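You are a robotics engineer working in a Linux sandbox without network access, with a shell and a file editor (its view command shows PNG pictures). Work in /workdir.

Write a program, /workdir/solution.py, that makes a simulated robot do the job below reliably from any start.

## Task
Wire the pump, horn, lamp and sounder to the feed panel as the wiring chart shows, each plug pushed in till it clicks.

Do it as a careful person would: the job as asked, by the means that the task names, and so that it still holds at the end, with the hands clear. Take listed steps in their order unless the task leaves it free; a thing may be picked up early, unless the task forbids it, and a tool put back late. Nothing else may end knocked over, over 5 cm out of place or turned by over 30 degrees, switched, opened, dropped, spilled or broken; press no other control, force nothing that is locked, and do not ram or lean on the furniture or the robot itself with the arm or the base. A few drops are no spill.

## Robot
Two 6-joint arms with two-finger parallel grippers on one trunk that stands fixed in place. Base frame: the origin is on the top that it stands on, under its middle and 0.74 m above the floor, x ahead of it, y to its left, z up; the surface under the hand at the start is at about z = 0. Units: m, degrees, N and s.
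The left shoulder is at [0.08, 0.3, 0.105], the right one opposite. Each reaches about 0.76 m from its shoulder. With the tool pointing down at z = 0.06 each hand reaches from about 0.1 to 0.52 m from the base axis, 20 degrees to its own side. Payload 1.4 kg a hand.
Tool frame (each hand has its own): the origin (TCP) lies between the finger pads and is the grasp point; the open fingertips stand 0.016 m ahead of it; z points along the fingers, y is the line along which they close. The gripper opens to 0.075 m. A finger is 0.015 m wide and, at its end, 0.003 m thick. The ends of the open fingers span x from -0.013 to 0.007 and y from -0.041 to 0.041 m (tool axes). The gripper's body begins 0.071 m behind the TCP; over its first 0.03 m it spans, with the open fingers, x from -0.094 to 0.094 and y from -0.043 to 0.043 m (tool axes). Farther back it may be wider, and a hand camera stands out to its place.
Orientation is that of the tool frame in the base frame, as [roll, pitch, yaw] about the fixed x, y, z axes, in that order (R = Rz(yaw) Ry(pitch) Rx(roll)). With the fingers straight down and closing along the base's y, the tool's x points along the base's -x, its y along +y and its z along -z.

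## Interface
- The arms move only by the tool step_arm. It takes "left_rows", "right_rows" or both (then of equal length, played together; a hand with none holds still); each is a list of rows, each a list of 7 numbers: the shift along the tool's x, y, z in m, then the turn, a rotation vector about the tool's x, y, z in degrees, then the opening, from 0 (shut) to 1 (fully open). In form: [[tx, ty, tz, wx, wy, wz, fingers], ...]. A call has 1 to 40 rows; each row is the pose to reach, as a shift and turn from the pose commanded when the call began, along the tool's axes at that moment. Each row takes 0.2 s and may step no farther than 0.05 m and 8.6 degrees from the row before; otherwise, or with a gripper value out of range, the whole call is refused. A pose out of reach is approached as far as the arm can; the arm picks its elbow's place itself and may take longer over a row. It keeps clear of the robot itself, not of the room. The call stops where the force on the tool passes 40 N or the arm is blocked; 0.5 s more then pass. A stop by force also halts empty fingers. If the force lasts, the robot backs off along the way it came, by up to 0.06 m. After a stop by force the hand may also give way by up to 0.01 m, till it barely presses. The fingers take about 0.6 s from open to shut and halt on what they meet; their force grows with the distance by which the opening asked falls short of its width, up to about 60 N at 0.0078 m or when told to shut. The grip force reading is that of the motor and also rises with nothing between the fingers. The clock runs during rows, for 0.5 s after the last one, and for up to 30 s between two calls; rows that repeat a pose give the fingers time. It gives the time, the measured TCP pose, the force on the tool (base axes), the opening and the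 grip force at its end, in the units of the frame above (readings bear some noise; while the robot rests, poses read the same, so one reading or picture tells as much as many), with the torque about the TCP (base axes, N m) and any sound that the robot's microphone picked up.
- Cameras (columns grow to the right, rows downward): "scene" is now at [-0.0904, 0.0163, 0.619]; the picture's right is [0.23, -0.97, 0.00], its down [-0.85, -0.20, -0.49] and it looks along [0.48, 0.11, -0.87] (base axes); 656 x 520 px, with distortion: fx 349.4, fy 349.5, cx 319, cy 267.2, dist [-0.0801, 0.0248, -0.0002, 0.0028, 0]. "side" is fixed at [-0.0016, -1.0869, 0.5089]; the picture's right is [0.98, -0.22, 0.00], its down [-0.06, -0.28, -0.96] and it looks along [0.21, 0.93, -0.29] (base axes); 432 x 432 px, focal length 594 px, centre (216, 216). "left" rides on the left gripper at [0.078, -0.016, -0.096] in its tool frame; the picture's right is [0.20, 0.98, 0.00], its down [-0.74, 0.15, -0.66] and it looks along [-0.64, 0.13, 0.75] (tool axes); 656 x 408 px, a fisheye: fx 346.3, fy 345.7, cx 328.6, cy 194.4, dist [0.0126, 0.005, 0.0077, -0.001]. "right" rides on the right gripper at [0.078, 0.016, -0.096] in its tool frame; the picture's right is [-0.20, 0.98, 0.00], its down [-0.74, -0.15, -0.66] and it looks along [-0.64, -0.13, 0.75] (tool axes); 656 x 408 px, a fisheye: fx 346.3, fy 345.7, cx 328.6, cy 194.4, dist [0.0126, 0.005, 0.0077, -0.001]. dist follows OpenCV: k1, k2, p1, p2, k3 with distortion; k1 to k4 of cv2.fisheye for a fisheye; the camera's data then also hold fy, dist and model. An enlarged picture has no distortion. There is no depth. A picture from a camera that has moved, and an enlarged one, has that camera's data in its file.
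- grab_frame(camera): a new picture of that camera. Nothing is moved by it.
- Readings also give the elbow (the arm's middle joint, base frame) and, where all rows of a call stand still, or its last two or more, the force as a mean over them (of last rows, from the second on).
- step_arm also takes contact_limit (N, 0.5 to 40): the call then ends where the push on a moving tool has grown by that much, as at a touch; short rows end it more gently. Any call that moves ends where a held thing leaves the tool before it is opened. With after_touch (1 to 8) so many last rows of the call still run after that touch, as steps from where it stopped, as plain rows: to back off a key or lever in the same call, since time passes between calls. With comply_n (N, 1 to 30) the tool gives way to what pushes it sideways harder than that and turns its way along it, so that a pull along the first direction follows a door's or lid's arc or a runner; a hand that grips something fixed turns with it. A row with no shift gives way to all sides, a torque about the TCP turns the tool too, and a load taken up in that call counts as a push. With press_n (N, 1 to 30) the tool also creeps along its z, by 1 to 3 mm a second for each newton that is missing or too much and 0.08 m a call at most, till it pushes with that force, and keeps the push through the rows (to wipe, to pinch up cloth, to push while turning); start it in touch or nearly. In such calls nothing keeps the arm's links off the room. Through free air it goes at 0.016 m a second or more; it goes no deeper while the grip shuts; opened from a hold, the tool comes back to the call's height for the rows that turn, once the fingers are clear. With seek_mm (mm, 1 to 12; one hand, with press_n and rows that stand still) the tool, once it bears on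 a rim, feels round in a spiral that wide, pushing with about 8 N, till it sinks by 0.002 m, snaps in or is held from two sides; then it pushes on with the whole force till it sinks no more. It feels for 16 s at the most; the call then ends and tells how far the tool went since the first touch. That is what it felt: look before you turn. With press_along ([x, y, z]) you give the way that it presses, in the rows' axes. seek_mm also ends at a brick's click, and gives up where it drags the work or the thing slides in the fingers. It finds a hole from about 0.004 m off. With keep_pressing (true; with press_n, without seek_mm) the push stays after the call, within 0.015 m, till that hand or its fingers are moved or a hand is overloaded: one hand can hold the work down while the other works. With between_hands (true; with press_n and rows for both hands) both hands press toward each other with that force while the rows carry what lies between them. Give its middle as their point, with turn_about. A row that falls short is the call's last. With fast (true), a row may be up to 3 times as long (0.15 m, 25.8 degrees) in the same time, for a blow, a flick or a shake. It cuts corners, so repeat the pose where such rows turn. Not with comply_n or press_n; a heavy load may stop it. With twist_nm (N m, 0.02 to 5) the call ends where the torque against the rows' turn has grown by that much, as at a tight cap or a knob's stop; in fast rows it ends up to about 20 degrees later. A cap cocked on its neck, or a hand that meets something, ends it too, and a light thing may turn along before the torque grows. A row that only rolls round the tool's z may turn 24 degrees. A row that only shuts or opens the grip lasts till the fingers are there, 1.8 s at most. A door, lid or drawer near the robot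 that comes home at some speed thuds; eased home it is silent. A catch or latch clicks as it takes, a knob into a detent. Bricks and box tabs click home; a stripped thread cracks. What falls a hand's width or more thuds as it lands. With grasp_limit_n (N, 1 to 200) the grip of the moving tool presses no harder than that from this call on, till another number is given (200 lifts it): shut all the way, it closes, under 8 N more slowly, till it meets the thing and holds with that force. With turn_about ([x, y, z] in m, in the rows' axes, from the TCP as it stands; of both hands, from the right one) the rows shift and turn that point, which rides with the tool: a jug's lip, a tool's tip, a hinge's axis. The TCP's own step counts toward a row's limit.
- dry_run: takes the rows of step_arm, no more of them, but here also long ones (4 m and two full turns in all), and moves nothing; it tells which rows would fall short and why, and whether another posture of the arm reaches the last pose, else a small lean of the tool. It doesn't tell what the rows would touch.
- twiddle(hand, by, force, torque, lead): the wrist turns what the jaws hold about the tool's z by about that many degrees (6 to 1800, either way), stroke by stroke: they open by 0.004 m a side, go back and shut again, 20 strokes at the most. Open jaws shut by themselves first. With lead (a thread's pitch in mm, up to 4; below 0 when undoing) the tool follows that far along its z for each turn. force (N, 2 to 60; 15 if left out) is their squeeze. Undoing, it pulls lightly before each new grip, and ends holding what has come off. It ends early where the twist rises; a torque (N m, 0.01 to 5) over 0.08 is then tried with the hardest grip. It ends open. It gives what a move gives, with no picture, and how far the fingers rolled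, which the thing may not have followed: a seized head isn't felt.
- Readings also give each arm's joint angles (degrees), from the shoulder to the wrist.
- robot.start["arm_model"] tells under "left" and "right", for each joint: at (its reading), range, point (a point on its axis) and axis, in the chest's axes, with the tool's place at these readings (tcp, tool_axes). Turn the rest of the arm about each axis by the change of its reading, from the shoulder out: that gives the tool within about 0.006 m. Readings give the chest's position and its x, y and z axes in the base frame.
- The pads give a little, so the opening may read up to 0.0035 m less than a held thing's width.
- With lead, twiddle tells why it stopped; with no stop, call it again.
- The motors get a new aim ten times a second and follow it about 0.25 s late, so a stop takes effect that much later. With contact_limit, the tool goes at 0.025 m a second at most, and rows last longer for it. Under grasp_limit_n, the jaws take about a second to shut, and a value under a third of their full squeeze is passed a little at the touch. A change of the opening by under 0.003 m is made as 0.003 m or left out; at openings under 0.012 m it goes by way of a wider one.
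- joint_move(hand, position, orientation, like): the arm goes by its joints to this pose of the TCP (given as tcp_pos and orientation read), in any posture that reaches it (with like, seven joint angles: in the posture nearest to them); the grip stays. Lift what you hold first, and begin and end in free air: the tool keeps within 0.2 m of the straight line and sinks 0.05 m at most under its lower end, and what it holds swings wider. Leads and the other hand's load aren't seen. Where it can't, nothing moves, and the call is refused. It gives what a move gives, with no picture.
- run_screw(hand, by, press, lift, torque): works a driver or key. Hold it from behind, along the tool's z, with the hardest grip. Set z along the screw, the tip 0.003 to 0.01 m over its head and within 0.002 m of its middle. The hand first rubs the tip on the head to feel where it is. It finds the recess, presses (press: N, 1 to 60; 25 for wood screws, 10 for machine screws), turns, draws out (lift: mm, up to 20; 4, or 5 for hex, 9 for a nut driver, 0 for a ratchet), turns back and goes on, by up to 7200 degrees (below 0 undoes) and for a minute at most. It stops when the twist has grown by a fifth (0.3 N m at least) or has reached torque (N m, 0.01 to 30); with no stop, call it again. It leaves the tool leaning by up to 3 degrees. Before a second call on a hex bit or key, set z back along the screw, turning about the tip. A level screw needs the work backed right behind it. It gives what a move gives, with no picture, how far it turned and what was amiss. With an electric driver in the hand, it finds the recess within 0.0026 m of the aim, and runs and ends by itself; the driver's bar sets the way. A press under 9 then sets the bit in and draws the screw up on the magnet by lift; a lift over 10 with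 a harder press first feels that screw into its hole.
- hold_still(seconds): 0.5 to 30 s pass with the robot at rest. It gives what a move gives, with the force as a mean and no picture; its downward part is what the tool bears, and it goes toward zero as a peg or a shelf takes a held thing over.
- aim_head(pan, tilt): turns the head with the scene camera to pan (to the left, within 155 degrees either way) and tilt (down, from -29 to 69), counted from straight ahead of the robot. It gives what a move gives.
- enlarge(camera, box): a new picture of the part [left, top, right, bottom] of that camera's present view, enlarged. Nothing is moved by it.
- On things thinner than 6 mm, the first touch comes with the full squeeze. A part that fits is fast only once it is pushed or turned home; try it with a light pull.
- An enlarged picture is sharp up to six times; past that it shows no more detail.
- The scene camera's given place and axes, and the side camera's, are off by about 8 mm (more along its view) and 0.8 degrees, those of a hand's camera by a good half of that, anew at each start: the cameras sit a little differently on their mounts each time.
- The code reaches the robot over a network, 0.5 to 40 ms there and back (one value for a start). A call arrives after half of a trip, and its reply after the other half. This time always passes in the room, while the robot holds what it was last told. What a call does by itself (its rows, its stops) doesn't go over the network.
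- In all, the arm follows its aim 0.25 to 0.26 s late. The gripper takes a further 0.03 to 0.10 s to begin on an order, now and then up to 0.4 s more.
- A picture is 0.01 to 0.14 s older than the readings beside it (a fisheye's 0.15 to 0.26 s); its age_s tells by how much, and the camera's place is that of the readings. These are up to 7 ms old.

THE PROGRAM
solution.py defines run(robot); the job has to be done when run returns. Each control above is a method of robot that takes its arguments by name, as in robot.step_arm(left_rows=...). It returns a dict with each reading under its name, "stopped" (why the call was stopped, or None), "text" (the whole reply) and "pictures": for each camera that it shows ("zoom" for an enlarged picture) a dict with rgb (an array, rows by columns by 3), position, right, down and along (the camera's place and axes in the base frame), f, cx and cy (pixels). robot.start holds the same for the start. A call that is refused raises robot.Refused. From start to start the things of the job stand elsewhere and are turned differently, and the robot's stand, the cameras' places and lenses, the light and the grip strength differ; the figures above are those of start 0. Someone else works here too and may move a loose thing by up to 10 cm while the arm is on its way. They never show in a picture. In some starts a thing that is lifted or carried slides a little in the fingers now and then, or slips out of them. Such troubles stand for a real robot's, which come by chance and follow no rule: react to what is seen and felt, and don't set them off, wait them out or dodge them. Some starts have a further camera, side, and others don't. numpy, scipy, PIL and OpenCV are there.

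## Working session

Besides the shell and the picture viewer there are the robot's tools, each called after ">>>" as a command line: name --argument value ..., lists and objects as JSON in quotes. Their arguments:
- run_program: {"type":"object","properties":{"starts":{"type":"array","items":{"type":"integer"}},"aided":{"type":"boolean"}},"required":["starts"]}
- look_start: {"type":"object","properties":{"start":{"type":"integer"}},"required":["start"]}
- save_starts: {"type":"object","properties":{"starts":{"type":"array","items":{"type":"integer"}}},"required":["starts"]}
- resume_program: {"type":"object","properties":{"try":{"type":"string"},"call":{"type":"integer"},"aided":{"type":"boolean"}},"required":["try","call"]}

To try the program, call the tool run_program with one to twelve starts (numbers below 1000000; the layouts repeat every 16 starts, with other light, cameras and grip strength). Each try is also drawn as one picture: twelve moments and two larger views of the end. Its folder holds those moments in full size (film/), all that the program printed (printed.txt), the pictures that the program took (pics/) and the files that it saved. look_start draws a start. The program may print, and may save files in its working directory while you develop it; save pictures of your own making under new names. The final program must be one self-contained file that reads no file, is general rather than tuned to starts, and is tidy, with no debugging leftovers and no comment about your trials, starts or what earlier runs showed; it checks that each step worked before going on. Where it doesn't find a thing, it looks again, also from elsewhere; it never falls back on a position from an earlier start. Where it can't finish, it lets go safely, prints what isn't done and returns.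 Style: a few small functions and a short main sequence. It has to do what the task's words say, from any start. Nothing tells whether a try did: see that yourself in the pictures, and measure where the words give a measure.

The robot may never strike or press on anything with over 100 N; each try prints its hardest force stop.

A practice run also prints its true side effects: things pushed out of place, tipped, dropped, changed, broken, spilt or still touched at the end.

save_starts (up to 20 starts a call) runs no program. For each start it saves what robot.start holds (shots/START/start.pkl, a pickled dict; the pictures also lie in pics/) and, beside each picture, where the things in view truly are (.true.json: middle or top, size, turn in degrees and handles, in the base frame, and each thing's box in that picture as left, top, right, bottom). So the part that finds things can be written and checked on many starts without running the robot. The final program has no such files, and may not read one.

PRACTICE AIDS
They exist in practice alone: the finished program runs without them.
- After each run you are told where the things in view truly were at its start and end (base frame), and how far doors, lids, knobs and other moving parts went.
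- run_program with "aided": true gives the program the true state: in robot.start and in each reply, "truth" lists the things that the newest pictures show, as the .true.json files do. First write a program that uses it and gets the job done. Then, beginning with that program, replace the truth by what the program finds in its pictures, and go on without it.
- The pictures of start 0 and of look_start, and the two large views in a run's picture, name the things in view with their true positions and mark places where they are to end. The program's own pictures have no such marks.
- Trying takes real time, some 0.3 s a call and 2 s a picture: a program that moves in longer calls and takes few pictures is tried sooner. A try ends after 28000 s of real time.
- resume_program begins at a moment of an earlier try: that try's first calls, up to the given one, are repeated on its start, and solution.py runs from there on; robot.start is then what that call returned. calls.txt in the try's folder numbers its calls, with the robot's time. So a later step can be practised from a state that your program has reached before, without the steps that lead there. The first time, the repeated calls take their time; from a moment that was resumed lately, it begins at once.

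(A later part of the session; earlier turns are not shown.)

```bash
cd /workdir && ls && cat mk.sh && wc -l src/* && cat src/0_head.py src/1_view.py src/2_arm.py
```

```text
base.py
cal.py
cal2.py
d1.py
d2.py
d2all.py
d3.py
devlog.py
dv.py
e1.py
e2.py
e3.py
e4.py
e5.py
e6.py
e7.py
lib.py
mk.sh
mont.py
pics
prog.py
runs
shots
show.py
sid.py
solution.py
src
start0
t1.py
t2.py
t2b.py
t3.py
t4.py
t5.py
t6.py
v0.py
views_004_start0.pkl
views_004_start16.pkl
#!/bin/bash
# ./mk.sh [extra.py] : src/*.py (+ a dev file that overrides run) -> solution.py ; always also -> prog.py for offline tests
cat src/*.py > prog.py
cat prog.py $1 > solution.py
   68 src/0_head.py
   65 src/1_view.py
  127 src/2_arm.py
  119 src/3_find.py
   73 src/4_job.py
  143 src/5_fit.py
  148 src/6_plan.py
  133 src/7_act.py
  876 total
"""Wire the devices to the feed panel as the wiring chart shows.

The head camera reads the chart and surveys the bench. One plug at a time is then picked up and pushed
into its socket, both under the hand's own camera, since the arms' readings alone are too coarse.
Lengths are in metres; angles are in degrees, except joint angles, which are in radians.
"""
import itertools
from contextlib import suppress
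from dataclasses import dataclass, replace
from functools import cache

import cv2
import numpy as np
from scipy.optimize import least_squares, linear_sum_assignment
from scipy.spatial.transform import Rotation

AHEAD, LEFT, UP = np.eye(3)
RANDOM = np.random.default_rng(0)

# Sizes of the parts. A plug is placed by the rear end of its body.
BODY_RADIUS, BODY_LENGTH, PIN_LENGTH = 0.0074, 0.030, 0.009
FACE_RADIUS, SHOULDERS = 0.0059, (0.002, 0.0284)
RELIEF_RADII, RELIEF_LENGTH = (0.00445, 0.003), 0.011
CABLE_RADIUS, LEAD_REACH = 0.0022, 0.38
RING_RADIUS, HOLE_RADIUS, SOCKET_HEIGHT = 0.00975, 0.0034, 0.035
BLOCK_TOP, FEED_TOP, FEED_PITCH = 0.055, 0.075, 0.048

# Each colour as (log red/green, log blue/green), measured against the bench's wood.
COLOURS = {"orange": (0.43, -0.68), "grey": (-0.15, 0.21), "brown": (0.28, -0.14), "purple": (0.36, 0.97)}

# The arm. TIP is the corner of the fingertips that comes lowest when the tool is tilted.
TIP = np.array([0.007, 0.0, 0.016])
FULL_GAP = 0.075
STIFFNESS = np.array([400, 400, 400, 10.5, 10.5, 10.5])
PARKED = np.radians([-100, 15, 70, 60, 90, 0])
READY = np.radians([0, -40, 115, 70, 90, 0])
RAISED = np.radians([0, -45, 120, 35, 90, 0])

# The grip for plugging in: tilted so that the fingers clear the blocks, near the rear end of the body.
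TILT, GRIP_ALONG, GRIP_DEPTH = 35, 0.0055, 0.0065
OPEN_GAP, GRIPPED_GAP, HOVER = 0.026, 0.0135, 0.1


class Trouble(Exception):
    """A step did not work out."""


def unit(vector):
    return vector / np.linalg.norm(vector, axis=-1, keepdims=True)


def length(vector):
    return np.linalg.norm(vector, axis=-1)


def turn(axis, degrees):
    return cv2.Rodrigues(np.radians(degrees) * axis)[0]


def bearing(vector):
    return np.degrees(np.arctan2(vector[1], vector[0]))


def tool_axes(heading, tilt=TILT, roll=0):
    """The tool pointing down and `tilt` toward `heading`, then rolled about that heading."""
    return turn(UP, heading) @ turn(AHEAD, roll) @ turn(LEFT, 180 - tilt)


# ---------------------------------------------------------------- pictures

class View:
    """An enlarged (and so undistorted) picture together with its camera."""

    def __init__(self, picture, eye_shift=0.0):
        self.rgb = picture["rgb"]
        self.eye = np.array(picture["position"]) + eye_shift
        self.axes = camera_axes(picture)
        self.focal = picture["f"]
        self.middle = np.array([picture["cx"], picture["cy"]])

    def pixels(self, points):
        local = (points - self.eye) @ self.axes
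        return local[..., :2] / np.maximum(local[..., 2:], 0.01) * self.focal + self.middle

    def rays(self, pixels):
        flat = (pixels - self.middle) / self.focal
        return unit(flat @ self.axes[:, :2].T + self.axes[:, 2])

    def at_height(self, pixels, height):
        rays = self.rays(pixels)
        return self.eye + rays * (height - self.eye[2]) / rays[..., 2:]

    def sample(self, image, points):
        """The values of an image where a grid of points in space appears in it; 0 outside."""
        return cv2.remap(image, self.pixels(points).astype(np.float32), None, cv2.INTER_LINEAR)


def camera_axes(picture):
    return np.column_stack([picture[key] for key in ("right", "down", "along")])


def enlarge(robot, camera, frame, local):
    """Enlarge the part of a camera's frame that holds these points, given in the camera's axes."""
    lens = np.array([[frame["f"], 0, frame["cx"]], [0, frame.get("fy", frame["f"]), frame["cy"]], [0, 0, 1]])
    project = cv2.fisheye.projectPoints if frame.get("model") == "fisheye" else cv2.projectPoints
    pixels = project(local[:, None], np.zeros(3), np.zeros(3), lens, np.array(frame.get("dist", [0.0] * 5)))[0][:, 0]
    size = np.array(frame["rgb"].shape[1::-1])
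    low = np.clip(pixels.min(0), 0, size - 60)
    high = np.clip(pixels.max(0), low + 60, size)
    return robot.enlarge(camera=camera, box=[int(v) for v in (*low, *high)])["pictures"]["zoom"]


def corners(low, high):
    return np.array(list(itertools.product(*zip(low, high))), float)


class Head:
    """The scene camera."""

    def __init__(self, robot):
        self.robot = robot
        self.aim(0)

    def aim(self, pan):
        self.robot.aim_head(pan=pan, tilt=57)
        self.frame = self.robot.grab_frame(camera="scene")["pictures"]["scene"]

    def look(self, low, high):
        """A view of the box between two corners."""
        local = (corners(low, high) - self.frame["position"]) @ camera_axes(self.frame)
        return View(enlarge(self.robot, "scene", self.frame, local))


# ---------------------------------------------------------------- the arms

class Arm:
    """One arm with its kinematics and its camera. A pose is the place of TIP and the tool's axes."""

    def __init__(self, robot, name):
        self.robot, self.name, self.reading = robot, name, robot.start
        model, chest = robot.start["arm_model"][name], np.array(robot.start["chest axes"])
        self.moving = np.ptp(model["range"], axis=1) > 0
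        self.rest = np.radians(model["at"])[self.moving]
        self.limits = np.radians(model["range"])[self.moving].T
        self.pivots = np.array(model["point"])[self.moving] @ chest + robot.start["chest position"]
        self.spindles = unit(np.array(model["axis"])[self.moving] @ chest)
        self.rest_axes = Rotation.from_matrix((np.array(model["tool_axes"]) @ chest).T).as_matrix()
        self.rest_tip = np.array(model["tcp"]) @ chest + robot.start["chest position"] + self.rest_axes @ TIP
        self.frame = robot.start["pictures"][name]
        self.eye = (self.frame["position"] - self.tip) @ self.axes
        self.eye_axes = self.axes.T @ camera_axes(self.frame)
        self.eye_error, self.offset, self.heard = np.zeros(3), np.zeros(3), ""
        self.opening = min(self.gap / FULL_GAP, 1)

    @property
    def joints(self):
        return np.radians(self.reading[self.name + "_joint angles"])[self.moving]

    @property
    def axes(self):
        return Rotation.from_euler("xyz", self.reading[self.name + "_orientation"], degrees=True).as_matrix()

    @property
    def tip(self):
        return self.reading[self.name + "_tcp_pos"] + self.axes @ TIP

    @property
    def gap(self):
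        return self.reading[self.name + "_finger_gap"]

    def forward(self, joints):
        """The pose at these joint angles, and its Jacobian."""
        axes, shift, spindles, pivots = np.eye(3), np.zeros(3), [], []
        for spindle, pivot, angle in zip(self.spindles, self.pivots, joints - self.rest):
            spindles.append(axes @ spindle)
            pivots.append(axes @ pivot + shift)
            axes = axes @ cv2.Rodrigues(spindle * angle)[0]
            shift = pivots[-1] - axes @ pivot
        tip = axes @ self.rest_tip + shift
        return tip, axes @ self.rest_axes, np.hstack([np.cross(spindles, tip - pivots), spindles]).T

    def solve(self, tip, axes, margin=0):
        """Joint angles for a pose that stay `margin` degrees inside their limits, or None."""
        joints = self.rest.copy()
        joints[0] = np.radians(bearing(tip - 0.2 * axes[:, 2] - self.pivots[0])) * self.spindles[0, 2]
        joints[5] = np.radians((bearing(-axes[:, 0]) - np.degrees(joints[0]) * self.spindles[0, 2] + 180) % 360 - 180)
        joints[5] *= self.spindles[5, 2]
        weights = np.array([1, 1, 1, 0.2, 0.2, 0.2])
        for _ in range(30):
            at, held, jacobian = self.forward(joints)
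            error = np.r_[tip - at, cv2.Rodrigues(axes @ held.T)[0][:, 0]]
            if np.abs(error).max() < 1e-4:
                room = min((joints - self.limits[0]).min(), (self.limits[1] - joints).min())
                return joints if room > np.radians(margin) else None
            scaled = jacobian * weights[:, None]
            change = np.linalg.solve(scaled.T @ scaled + 1e-4 * np.eye(6), scaled.T @ (error * weights))
            joints = np.clip(joints + change / max(1, np.abs(change).max() / 0.4), *(self.limits + [[-0.2], [0.2]]))
        return None

    def play(self, poses, start, **options):
        """Command these poses one after the other, taking `start` as the pose commanded now."""
        while poses:
            part, poses = poses[:40], poses[40:]
            tcp = start[0] - start[1] @ TIP
            rows = [[*((tip - axes @ TIP - tcp) @ start[1]),
                     *Rotation.from_matrix(start[1].T @ axes).as_rotvec(degrees=True), self.opening]
                    for tip, axes, *_ in part]
            self.reading = self.robot.step_arm(**{self.name + "_rows": np.array(rows).tolist()}, **options)
            self.heard += "".join(line for line in self.reading["text"].splitlines() if "heard" in line)
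            if self.reading["stopped"]:
                raise Trouble(f"the {self.name} arm was stopped: {self.reading['stopped']}")
            start = part[-1]

    def swing(self, goal, straight=False, pace=0.03):
        """Turn the joints evenly to `goal`; with `straight`, the fingertips keep to a line."""
        now = self.joints
        start, end = self.forward(now), self.forward(goal)
        count = int(max(np.abs(goal - now).max() * 0.45, length(goal - now) * 0.3, length(end[0] - start[0])) / pace) + 1
        poses = []
        for share in np.linspace(0, 1, count + 1)[1:]:
            joints = now + share * (goal - now)
            for _ in range(3 * straight):
                at, _, jacobian = self.forward(joints)
                joints[:3] += np.linalg.solve(jacobian[:3, :3], start[0] + share * (end[0] - start[0]) - at)
            poses.append(self.forward(joints))
        self.play(poses + [end] * 2, start)
        if length(self.tip - end[0]) > 0.025:
            raise Trouble(f"the {self.name} arm fell short of its aim")

    def go(self, tip, axes, pace=0.03):
        """Bring the fingertips in a straight line to a pose."""
        goal = self.solve(tip, axes)
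        if goal is None:
            raise Trouble(f"a pose is out of the {self.name} arm's reach")
        self.swing(goal, True, pace)

    def shift(self, by, pace=0.02):
        """Move the commanded pose without turning it."""
        start, count = (self.tip, self.axes), int(length(by) / pace) + 1
        shares = np.minimum(np.arange(1, count + 2) / count, 1)
        self.play([(start[0] + share * by, start[1]) for share in shares], start)

    def settle(self, goal, within=0.0006):
        """Shift until the readings put the fingertips at `goal`: the joints' friction makes them lag."""
        for gain in (1, 0.8, 0.8, 0.8, 0.8):
            if length(goal - self.tip) > within:
                self.shift(gain * (goal - self.tip))

    def set_gap(self, gap):
        self.opening = gap / FULL_GAP
        self.play([(self.tip, self.axes)], (self.tip, self.axes))

    def look(self, point, radius):
        """A view of everything within `radius` of a point."""
        local = ((point - self.tip) @ self.axes - self.eye - self.eye_error) @ self.eye_axes
        across = unit(np.cross([0, 1, 0], local))
        square = local + radius * np.array([across, -across, np.cross(unit(local), across), np.cross(across, unit(local))])
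        return View(enlarge(self.robot, self.name, self.frame, square), self.axes @ self.eye_error)
```

```bash
cd /workdir && cat src/3_find.py src/4_job.py
```

```text
# ---------------------------------------------------------------- finding things

@dataclass(eq=False)
class Socket:
    name: str
    place: np.ndarray
    colour: str = ""
    feed: bool = False
    seated: bool = False


@dataclass(eq=False)
class Plug:
    colour: str
    rear: np.ndarray
    aim: np.ndarray
    score: float = 0.0

    @property
    def middle(self):
        return self.rear + self.aim * BODY_LENGTH / 2

    @property
    def point(self):
        return self.rear + self.aim * (BODY_LENGTH + PIN_LENGTH)


def grid(middle, across, along, half_size, step):
    """Points on a plane, as rows by columns by 3."""
    columns, rows = (np.arange(-round(half / step), round(half / step) + 1) * step for half in half_size)
    return middle + columns[None, :, None] * across + rows[:, None, None] * along


def find_rings(view, middle, half_size):
    """The middles of the white socket rings on an upright plane, the clearest first."""
    points = grid(middle, LEFT, UP, half_size, 0.0005)
    radii = length(grid(0, LEFT, UP, (0.013, 0.013), 0.0005))
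    ring = np.float32((radii > HOLE_RADIUS) & (radii < RING_RADIUS))
    score = cv2.matchTemplate(np.float32(view.sample(view.rgb.min(2), points)), ring, cv2.TM_CCOEFF_NORMED)
    peaks = (score == cv2.dilate(score, np.ones((51, 51)))) & (score > 0.5)
    edge = len(ring) // 2
    return points[edge:-edge, edge:-edge][peaks][np.argsort(-score[peaks])]


def feed_row(rings):
    """The four rings that stand evenly in a close row, from left to right."""
    for four in itertools.combinations(rings[:12], 4):
        row = np.array(sorted(four, key=lambda ring: -ring[1]))
        steps = row[:-1] - row[1:]
        if length(steps - steps.mean(0)).max() < 0.004 and length(steps.mean(0) - FEED_PITCH * LEFT) < 0.012:
            return row
    raise Trouble("the four sockets of the feed panel are not in view")


def colour_masks(view):
    """Where a picture has each lead's colour, and where it is black."""
    hue, saturation, value = cv2.split(cv2.cvtColor(view.rgb, cv2.COLOR_RGB2HSV))
    wood = (hue > 8) & (hue < 30) & (saturation > 20) & (saturation < 130) & (value > 80)
    if wood.mean() < 0.05:
        raise Trouble("the bench is not in view")
    smooth = cv2.GaussianBlur(np.float32(view.rgb), (0, 0), 0.7) + 4
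    logs = np.log(smooth / np.median(smooth[wood], 0))
    red, blue = logs[..., 0] - logs[..., 1], logs[..., 2] - logs[..., 1]
    dark = logs.max(2) < -0.6
    masks = {
        "orange": (red > 0.15) & (blue < -0.25) & (red < -1.2 * blue) & (logs[..., 0] > -0.45),
        "brown": (red > 0.13) & (blue > -0.45) & (blue < 0.2) & (red > -1.1 * blue) & (logs.mean(2) < 0.05),
        "purple": (red > 0) & (blue > 0.4),
        "grey": (red < -0.06) & (blue > 0.11) & (blue < 0.45) & ~dark,
        "black": dark,
    }
    return {name: np.float32(mask) for name, mask in masks.items()}


def on_plugs(view, rears, aims, pattern):
    """Lay a pattern of points (along the plug, across it, toward the camera) on many plug poses."""
    across = unit(np.cross(view.eye - rears, aims))
    return rears[:, None] + pattern @ np.stack([aims, across, np.cross(aims, across)], 1)


def spots(along, across, out=0.0):
    """A pattern of points from millimetres along and across a plug."""
    return np.array([(a, b, out) for a in along for b in across]) / 1000


def find_plugs(view, masks, colour, height):
    """The plugs of a colour that lie at about this height, the best first: body, black relief, cable."""
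    own, black = masks[colour], masks["black"] * (1 - masks[colour])
    scale = view.focal / length(view.at_height(np.array(own.shape[::-1]) / 2, height) - view.eye)

    def round_about(mask, size):
        return cv2.blur(mask, (int(size * scale) | 1,) * 2)

    def share(mask, pattern):
        return view.sample(mask, on_plugs(view, middles - aim * BODY_LENGTH / 2, aim, pattern)).mean(1)

    likely = (round_about(own, 0.008) > 0.6) & (round_about(own, 0.04) < 0.55) & (round_about(black, 0.045) > 0.005)
    step = max(1, round(0.0015 * scale))
    middles = view.at_height(np.argwhere(likely[::step, ::step])[:30000, ::-1] * step, height)
    if not len(middles):
        return []
    best, aims = np.zeros(len(middles)), np.zeros((len(middles), 3))
    for heading in np.arange(0, 360, 7.5):
        aim = np.tile(turn(UP, heading) @ AHEAD, (len(middles), 1))
        body = share(own, spots(range(2, 27, 4), (-5.5, -3, 0, 3, 5.5), 3))
        beside = share(own, np.r_[spots(range(2, 27, 4), (-11, 11)), spots((-8, -14, -20), (-8, 8)), spots((32, 35), (-6, 6), 7)])
        relief = share(black, spots((-2, -4.5, -7, -9.5), (-2, 0, 2), 2))
        bare = 1 - share(black, spots(range(-18, 27, 6), (-13, 13)))
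        cable = np.minimum(2 * share(own, spots((-15, -17, -19), (-2, 0, 2))), 1)
        score = (body - 1.5 * beside) * np.sqrt(relief * bare * (0.4 + 0.6 * cable))
        aims[score > best] = aim[score > best]
        best = np.maximum(best, score)
    plugs = []
    for index in np.argsort(-best)[:np.sum(best > 0.4)]:
        if all(length(middles[index] - plug.middle) > 0.02 for plug in plugs):
            plugs.append(Plug(colour, middles[index] - aims[index] * BODY_LENGTH / 2, aims[index], best[index]))
    return plugs


# ---------------------------------------------------------------- reading the job

def word_shape(brightness):
    """The word on a white field, cut out and stretched to one size, so that two words can be compared."""
    white = np.percentile(brightness, 90)
    _, labels, stats, _ = cv2.connectedComponentsWithStats(np.uint8(brightness > 0.75 * white), connectivity=4)
    field = np.zeros(brightness.shape, np.uint8)
    outline = cv2.convexHull(np.argwhere(labels == 1 + stats[1:, 4].argmax())[:, ::-1].astype(np.int32))
    field = cv2.erode(cv2.fillConvexPoly(field, outline, 1), np.ones((3, 3)))
    _, labels, stats, _ = cv2.connectedComponentsWithStats(field * (brightness < 0.6 * white))
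    letters = 1 + np.flatnonzero(stats[1:, 3] > 0.7 * stats[1:, 3].max(initial=0))
    if not len(letters):
        raise Trouble("a label cannot be read")
    left, top, width, height = cv2.boundingRect(np.uint8(np.isin(labels, letters)))
    word = cv2.GaussianBlur(cv2.resize(np.float32(brightness[top:top + height, left:left + width]), (64, 20)), (0, 0), 1)
    return unit((word - word.mean()).ravel())


def pair_off(costs):
    return linear_sum_assignment(costs)[1]


def read_chart(view, middle):
    """The chart's rows from the top down: the colour of each lead and the shape of its device's name."""
    lean = unit(UP + 0.35 * AHEAD)
    rgb = view.sample(view.rgb, grid(middle + 0.16 * AHEAD + 0.15 * UP, -LEFT, -lean, (0.32, 0.16), 0.0004))
    brightness = cv2.GaussianBlur(rgb.min(2), (0, 0), 1)
    paper = brightness > 0.85 * cv2.dilate(brightness, np.ones((25, 25)))
    _, _, stats, _ = cv2.connectedComponentsWithStats(np.uint8(paper), connectivity=4)
    boxes = [box for box in stats[1:, :4] if 200 < box[2] < 400 and 2.5 < box[2] / box[3] < 6]
    boxes = [box for box in boxes if sum((abs(box - other)[[0, 2, 3]] < (40, 25, 12)).all() for other in boxes) > 2]
    if len(boxes) != len(COLOURS):
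        raise Trouble("the chart cannot be read")
    tints, words = [], []
    for left, top, width, height in sorted(boxes, key=lambda box: box[1]):
        row, column = int(top + 0.75 * height), int(left - 0.1 * width)
        tint = np.log(rgb[row - 4:row + 5, column - 4:column + 5].mean((0, 1)) + 4)
        tints.append(tint[[0, 2]] - tint[1])
        words.append(word_shape(brightness[top:top + height, left:left + width]))
    known = np.array(list(COLOURS.values()))
    names = np.array(list(COLOURS))[pair_off(length((tints - np.mean(tints, 0))[:, None] - (known - known.mean(0))))]
    return names.tolist(), np.array(words)


def rings_on_bench(view, middle, half_width, half_height):
    found = find_rings(view, middle, (half_width, half_height))
    return view.at_height(view.pixels(found), SOCKET_HEIGHT)


def read_job(head):
    """All the sockets, each with the colour of the lead that belongs in it."""
    wide = head.look((0.25, -0.35, 0), (0.55, 0.35, 0.08))
    feeds = feed_row(rings_on_bench(wide, np.array([0.4, 0, SOCKET_HEIGHT]), 0.35, 0.14))
    middle = feeds.mean(0)
    colours, words = read_chart(head.look(middle + (0.1, -0.28, 0), middle + (0.22, 0.28, 0.25)), middle)
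    devices, labels = [], []
    for side in (1, -1):
        centre = middle + side * 0.27 * LEFT
        view = head.look(centre - (0.03, 0.17, 0.03), centre + (0.05, 0.17, 0.05))
        for ring in rings_on_bench(view, centre, 0.17, 0.025)[:2]:
            top = grid(ring + (0.011, 0, BLOCK_TOP - SOCKET_HEIGHT), -LEFT, -AHEAD, (0.03, 0.016), 0.0003)
            devices.append(ring)
            labels.append(word_shape(view.sample(view.rgb.min(2), top)))
    if len(devices) != len(words):
        raise Trouble("not every device's socket is in view")
    likeness = words @ np.array(labels).T
    sockets = []
    for row, (colour, device) in enumerate(zip(colours, pair_off(-likeness))):
        sockets.append(Socket(f"feed {row + 1}", feeds[row], colour, feed=True))
        sockets.append(Socket(f"the device of row {row + 1}", devices[device], colour))
    return sockets
```

```bash
cd /workdir && cat src/5_fit.py src/6_plan.py
```

```text
# ---------------------------------------------------------------- measuring from close by

def search(score, size):
    """The point near 0, in units of its uncertainty, that scores best in ever sharper pictures."""
    trials = RANDOM.normal(size=(2000, size))
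    for blur in np.repeat((0.001, 0.0005, 0.00025), 5):
        values = score(trials, blur) - 0.004 * (trials ** 2).sum(1)
        best = trials[np.argsort(-values)[:40]]
        scatter = RANDOM.multivariate_normal(np.zeros(size), 0.5 * np.cov(best.T) + (50 * blur) ** 2 * np.eye(size), 440)
        trials = np.r_[best, np.tile(best, (11, 1)) + scatter]
    return best[:10].mean(0), values.max()


def slopes(image, sigma):
    """How much each channel steps up across an edge, to the right and downward."""
    smooth = cv2.GaussianBlur(np.log(np.float32(image) + 12), (0, 0), max(sigma, 0.8))
    return [cv2.Sobel(smooth, -1, *order, scale=0.31 * max(sigma, 0.8)) for order in ((1, 0), (0, 1))]


def edge_steps(view, slope, strokes):
    """The steps in a picture across and along short strokes in space; two points in a row make a stroke."""
    pixels = np.float32(view.pixels(strokes))
    along = unit(pixels[:, 1::2] - pixels[:, ::2])[..., None]
    right, down = (np.atleast_3d(cv2.remap(part, (pixels[:, 1::2] + pixels[:, ::2]) / 2, None, cv2.INTER_LINEAR))
                   for part in slope)
    return right * along[:, :, 1] - down * along[:, :, 0], right * along[:, :, 0] + down * along[:, :, 1]


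def arc(along, radius, angles):
    """Strokes round a plug's axis; angle 0 faces the camera."""
    ends = np.radians(np.add.outer(angles, (-3, 3)).ravel())
    return np.c_[np.full(len(ends), along), radius * np.sin(ends), radius * np.cos(ends)]


def flanks(alongs, radii, angle):
    """Strokes down both sides of a cylinder or cone."""
    shares = np.add.outer(np.linspace(0.15, 0.85, 6), (-0.02, 0.02)).ravel()
    along, radius = np.interp(shares, (0, 1), alongs), np.interp(shares, (0, 1), radii)
    return np.concatenate([np.c_[along, radius * np.sin(side), radius * np.cos(side)] for side in np.radians((angle, -angle))])


def plug_outline(view, plug):
    """The strokes of a plug's outline as this camera sees it."""
    behind = (plug.rear - view.eye) @ plug.aim
    aside = length(np.cross(plug.rear - view.eye, plug.aim))
    taper = (RELIEF_RADII[0] - RELIEF_RADII[1]) / RELIEF_LENGTH
    body, relief = np.degrees(np.arccos(np.clip(np.array([BODY_RADIUS, RELIEF_RADII[0] - taper * behind]) / aside, -1, 1)))
    parts = [arc(SHOULDERS[1], BODY_RADIUS, range(-60, 61, 6)), flanks(SHOULDERS, (BODY_RADIUS, BODY_RADIUS), body),
             arc(0, RELIEF_RADII[0], range(-100, 101, 10)), flanks((0, -RELIEF_LENGTH), RELIEF_RADII, relief),
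             arc(-RELIEF_LENGTH, CABLE_RADIUS, range(-75, 76, 15))]
    if behind > 0:
        parts += [arc(0, FACE_RADIUS, range(-108, 109, 12)), arc(-RELIEF_LENGTH, RELIEF_RADII[1], range(-75, 76, 15)),
                  arc(SHOULDERS[0], BODY_RADIUS, np.r_[-125:-84:8, 85:126:8])]
    else:
        parts[2] = arc(SHOULDERS[0], BODY_RADIUS, range(-60, 61, 6))
    return np.concatenate(parts)


def fit_plug(view, guess, shifts, sway):
    """Fit a plug's outline near a guess. `shifts` and `sway` are how far its place and aim may be off."""
    outline, mask = plug_outline(view, guess), colour_masks(view)[guess.colour]
    inside = np.r_[spots(range(2, 27, 6), (-5.5, -4, 4, 5.5), 3), arc(SHOULDERS[1], BODY_RADIUS - 0.0008, range(-50, 51, 20))]
    outside = np.r_[spots(range(2, 27, 6), (-9, 9)), arc(SHOULDERS[1], BODY_RADIUS + 0.0012, range(-50, 51, 10))]
    scale = view.focal / length(guess.rear - view.eye)
    slope = cache(lambda blur: slopes(view.rgb, blur * scale))

    def poses(trials):
        return guess.rear + trials[:, :3] @ shifts, unit(guess.aim + trials[:, 3:] @ sway)

    def score(trials, blur):
        across, along = edge_steps(view, slope(blur), on_plugs(view, *poses(trials), outline))
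        filled, spilled = (view.sample(mask, on_plugs(view, *poses(trials), part)).mean(1) for part in (inside, outside))
        return np.tanh(np.maximum(length(across) - length(along), 0) / 0.5).mean(1) + 0.25 * (filled - spilled)

    best, value = search(score, 5)
    rears, aims = poses(best[None])
    return Plug(guess.colour, rears[0], aims[0], value)


def fit_ring(view, guess, inward, across, deep):
    """The middle of a socket's ring, which may be partly hidden, and how much of its outline was seen."""
    side = unit(np.cross(UP, inward))
    frame = np.array([inward, side, np.cross(inward, side)])
    outline = np.r_[arc(0, RING_RADIUS, np.arange(0, 360, 6)), arc(0, HOLE_RADIUS, np.arange(0, 360, 12))[::-1]] @ frame
    shifts = np.array([deep * unit(guess - view.eye), across * frame[1], across * frame[2]])
    scale = view.focal / length(guess - view.eye)
    slope = cache(lambda blur: slopes(view.rgb.min(2), blur * scale))

    def score(trials, blur):
        steps, along = edge_steps(view, slope(blur), (guess + trials @ shifts)[:, None] + outline)
        return np.tanh(np.maximum(steps - 2 * abs(along), 0) / 0.6).mean((1, 2))

    best, value = search(score, 3)
    return guess + best @ shifts, value


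def find_fingertips(view, axes):
    """The pixels of the two fingertips, seen dark against the wall."""
    brightness = cv2.GaussianBlur(view.rgb.max(2), (0, 0), 1)
    dark = np.uint8(brightness < 0.6 * np.median(brightness[:len(brightness) // 3]))
    _, labels, stats, _ = cv2.connectedComponentsWithStats(cv2.morphologyEx(dark, cv2.MORPH_OPEN, np.ones((3, 3))))
    fingers = [index for index in np.argsort(-stats[:, 4]) if index and stats[index, [1, 3]].sum() == len(dark)][:2]
    if len(fingers) < 2:
        raise Trouble("the fingertips are not in view")
    tips = []
    for index in sorted(fingers, key=lambda index: stats[index, 0]):
        pixels = np.argwhere(labels == index)[:, ::-1]
        reach = pixels @ unit(axes[:, 2] @ view.axes[:, :2])
        tips.append(pixels[reach > reach.max() - 3].mean(0))
    return np.array(tips)


def calibrate_camera(arm):
    """Find where the hand's camera truly sits, from how it sees the fingertips."""
    arm.opening = 0.8
    for swivel in (0, -20, 20):
        arm.swing(RAISED + np.radians([swivel, 0, 0, 0, 0, 0]))
        view = arm.look(arm.tip, 0.05)
        tips = arm.tip + np.outer((-1, 1), arm.axes[:, 1]) * (arm.gap / 2 + 0.0015)
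        with suppress(Trouble):
            seen = find_fingertips(view, arm.axes)
            fit = least_squares(lambda error: (view.pixels(tips - arm.axes @ error) - seen).ravel(), np.zeros(3))
            if abs(fit.fun).max() < 6 and length(fit.x) < 0.025:
                arm.eye_error = fit.x
                return
    raise Trouble(f"the {arm.name} camera does not find the fingertips")


def calibrate_reach(arm, sockets):
    """Find how the arm's own coordinates differ from the head camera's, from the feed panel's sockets."""
    middle = np.mean([socket.place for socket in sockets if socket.feed], 0)
    side = np.sign(arm.pivots[0, 1])
    for back, aside in ((0.11, 0.05), (0.09, 0.09), (0.12, 0.02)):
        with suppress(Trouble):
            arm.go(middle + (-back, side * aside, 0.095), tool_axes(0, 30))
            view = arm.look(middle, 0.13)
            row = feed_row(find_rings(view, middle, (0.14, 0.06)))
            scale = 3 * FEED_PITCH / length(row[0] - row[-1])
            arm.offset = view.eye + scale * (row.mean(0) - view.eye) - middle
            return
    raise Trouble(f"the {arm.name} camera does not find the feed panel")


# ---------------------------------------------------------------- planning

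class Bench:
    """One survey by the head camera: the loose plugs, the cables and the fixed obstacles."""

    def __init__(self, head, sockets):
        self.sockets = sockets
        self.middle = np.mean([socket.place for socket in sockets if socket.feed], 0)
        self.boxes = obstacles(sockets, self.middle)
        self.views = [head.look((0.03, y - 0.31, 0), (self.middle[0] + 0.04, y + 0.31, 0.06))
                      for y in self.middle[1] + np.array([0.26, -0.26])]
        self.masks = [colour_masks(view) for view in self.views]
        self.plugs = [plug for colour in COLOURS for plug in self.loose_plugs(colour)]

    def empty_sockets(self, colour):
        return [socket for socket in self.sockets if socket.colour == colour and not socket.seated]

    def loose_plugs(self, colour):
        seated = [socket.place - AHEAD * BODY_LENGTH / 2 for socket in self.sockets if socket.seated]
        found = []
        for view, masks in zip(self.views, self.masks) if self.empty_sockets(colour) else ():
            for plug in find_plugs(view, masks, colour, BODY_RADIUS):
                spot = view.pixels(plug.middle)
                if any(length(view.at_height(spot, SOCKET_HEIGHT) - place) < 0.012 for place in seated):
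                    continue
                if plug.middle[0] > self.middle[0] + 0.015:
                    plug = replace(plug, rear=view.at_height(view.pixels(plug.rear), BLOCK_TOP + BODY_RADIUS))
                if plug.score > 0.55 and 0 < plug.middle[0] < self.middle[0] + 0.03:
                    found.append(plug)
        plugs = []
        for plug in sorted(found, key=lambda plug: -plug.score):
            if all(length(plug.middle - other.middle) > 0.025 for other in plugs):
                plugs.append(plug)
        return plugs[:len(self.empty_sockets(colour))]

    def clutter(self, points, colour):
        """The share of these points on which a lead of another colour lies."""
        covered = [view.sample(masks[other], points) for view, masks in zip(self.views, self.masks)
                   for other in COLOURS if other != colour]
        return np.max(covered, 0).mean()

    def clearance(self, points):
        """The least distance from these points to an obstacle; negative inside one."""
        beyond = np.maximum(self.boxes[:, None, 0] - points, points - self.boxes[:, None, 1])
        return (length(np.maximum(beyond, 0)) + np.minimum(beyond.max(2), 0)).min()


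def obstacles(sockets, middle):
    """Boxes, as two corners each, round the panel, the chart, the devices, the seated plugs and the robot."""
    boxes = [middle + np.array([(0, -0.105, -0.1), (0.065, 0.105, FEED_TOP - SOCKET_HEIGHT)]),
             middle + np.array([(0.11, -0.28, -0.1), (0.25, 0.28, 0.27)]),
             [(-0.05, -0.05, -0.1), (0.045, 0.05, 0.7)]]
    boxes += [[(0.0, y - 0.045, -0.1), (0.105, y + 0.045, 0.14)] for y in (-0.3, 0.3)]
    for socket in sockets:
        if not socket.feed:
            boxes.append(socket.place + np.array([(0, -0.025, -0.1), (0.022, 0.025, BLOCK_TOP - SOCKET_HEIGHT)]))
            boxes.append(socket.place + np.array([(0.025, -0.042, -0.1), (0.1, 0.042, 0.085)]))
        if socket.seated:
            boxes.append(socket.place + np.array([(-0.06, -0.007, -0.012), (0, 0.007, 0.007)]))
    return np.array(boxes)


def hand_points(arm):
    """Points on the outside of the hand with its fingers ready to grip, from TIP in the tool's axes."""
    half = OPEN_GAP / 2
    rungs = [[(back, half + thick, z), (front, half + thick, z)] for back, front, thick, z in (
        (0.007, -0.004, 0.003, 0.016), (0.007, -0.027, 0.008, -0.01), (0.007, -0.045, 0.014, -0.029),
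        (0.007, -0.09, 0.022, -0.055), (0.03, -0.094, 0.033, -0.07), (0.04, -0.094, 0.033, -0.11), (0.04, -0.04, 0.03, -0.2))]
    side = np.concatenate([np.linspace(*np.linspace(low, high, 4, axis=1), 6).reshape(-1, 3)
                           for low, high in zip(rungs, rungs[1:])])
    return np.r_[side - TIP, side * (1, -1, 1) - TIP, arm.eye + corners([-0.014] * 3, [0.014] * 3)]


@dataclass
class Grasp:
    """How a hand takes a plug: how far along it, and how the tool is swivelled, tilted and rolled against it."""
    arm: Arm
    along: float
    swivel: float
    tilt: float
    roll: float

    def pose(self, plug):
        heading = bearing(plug.aim) + self.swivel
        depth = min(GRIP_DEPTH, BODY_RADIUS - 0.009 * np.sin(np.radians(abs(self.roll))))
        tip = plug.rear + self.along * plug.aim - depth * turn(UP, heading) @ turn(AHEAD, self.roll) @ UP
        return tip, tool_axes(heading, self.tilt, self.roll)

    def above(self, plug, height):
        """The pose from which the hand looks at the plug and comes down on it."""
        tip, axes = self.pose(plug)
        return tip + height * unit(0.6 * UP - axes[:, 2]), axes

    def cost(self, plug, bench):
        """How awkward this grasp is; infinite where it is out of reach or the hand would not fit."""
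        tip, axes = self.pose(plug)
        hand = hand_points(self.arm) @ axes.T
        room = bench.clearance(tip + hand)
        high = self.above(plug, HOVER)[0]
        if room < 0.001 or bench.clearance(high + hand) < 0.01:
            return np.inf
        if any(self.arm.solve(place + self.arm.offset, axes, 6) is None for place in (tip, high)):
            return np.inf
        forward = unit(np.cross(axes[:, 1], UP))
        under = grid(tip + 0.003 * forward, forward, np.cross(UP, forward), (0.009, OPEN_GAP / 2 + 0.004), 0.002)
        return (8 * bench.clutter(under + 0.003 * UP, plug.colour) + 200 * max(0.012 - room, 0)
                + abs(self.roll) / 15 + abs((self.swivel + 90) % 180 - 90) / 25)


def socket_roll(arm, socket):
    """The least roll of the tool with which this arm can push a plug into a socket, or None."""
    for roll in (0, 10, -10):
        places = (socket.place + arm.offset + shift for shift in ((-0.015, 0, -0.007), (-0.07, 0, 0.04)))
        if all(arm.solve(place, tool_axes(0, TILT, roll), 5) is not None for place in places):
            return roll
    return None


def cheapest(grasps, plug, bench):
    return min(((grasp.cost(plug, bench), grasp) for grasp in grasps), key=lambda pair: pair[0], default=(np.inf, None))


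def plugging_grasps(arms, socket, swivels=(0, 10, -10, 20, -20), rolls=(0, 8, -8)):
    return [Grasp(arm, GRIP_ALONG, swivel, TILT, roll) for arm in arms if socket_roll(arm, socket) is not None
            for swivel in swivels for roll in rolls]


def moving_grasps(arms):
    return [Grasp(arm, along, swivel, tilt, roll) for arm in arms for along in (0.004, 0.011, 0.018)
            for swivel in (0, 180) for tilt in (10, 25, 40) for roll in (0, 12, -12, 22, -22)]


def free_place(plug, grasp, socket, arms, bench):
    """A clear place near the plug where this grasp can lay it and from where it can be plugged in."""
    anchors = [other.place for other in bench.sockets if other.colour == plug.colour and other.seated]
    options = [(x, y, swing) for x in np.arange(0.16, bench.middle[0] - 0.07, 0.02)
               for y in plug.rear[1] + np.arange(-0.24, 0.25, 0.03) for swing in range(-150, 181, 30)]
    for x, y, swing in sorted(options, key=lambda o: np.hypot(o[0] - plug.rear[0], o[1] - plug.rear[1]) + abs(o[2]) / 700):
        laid = replace(plug, rear=np.array([x, y, BODY_RADIUS]), aim=turn(UP, bearing(plug.aim) + swing) @ AHEAD)
        if (length(laid.rear - plug.rear) > 0.03 and abs(y - bench.middle[1]) < 0.38
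                and all(length(laid.rear - anchor) < LEAD_REACH for anchor in anchors)
                and bench.clutter(grid(laid.middle, AHEAD, LEFT, (0.028, 0.028), 0.002), plug.colour) < 0.01
                and grasp.cost(laid, bench) < np.inf
                and cheapest(plugging_grasps(arms, socket, (0,), (0,)), laid, bench)[0] < 0.5):
            return laid
    return None
```

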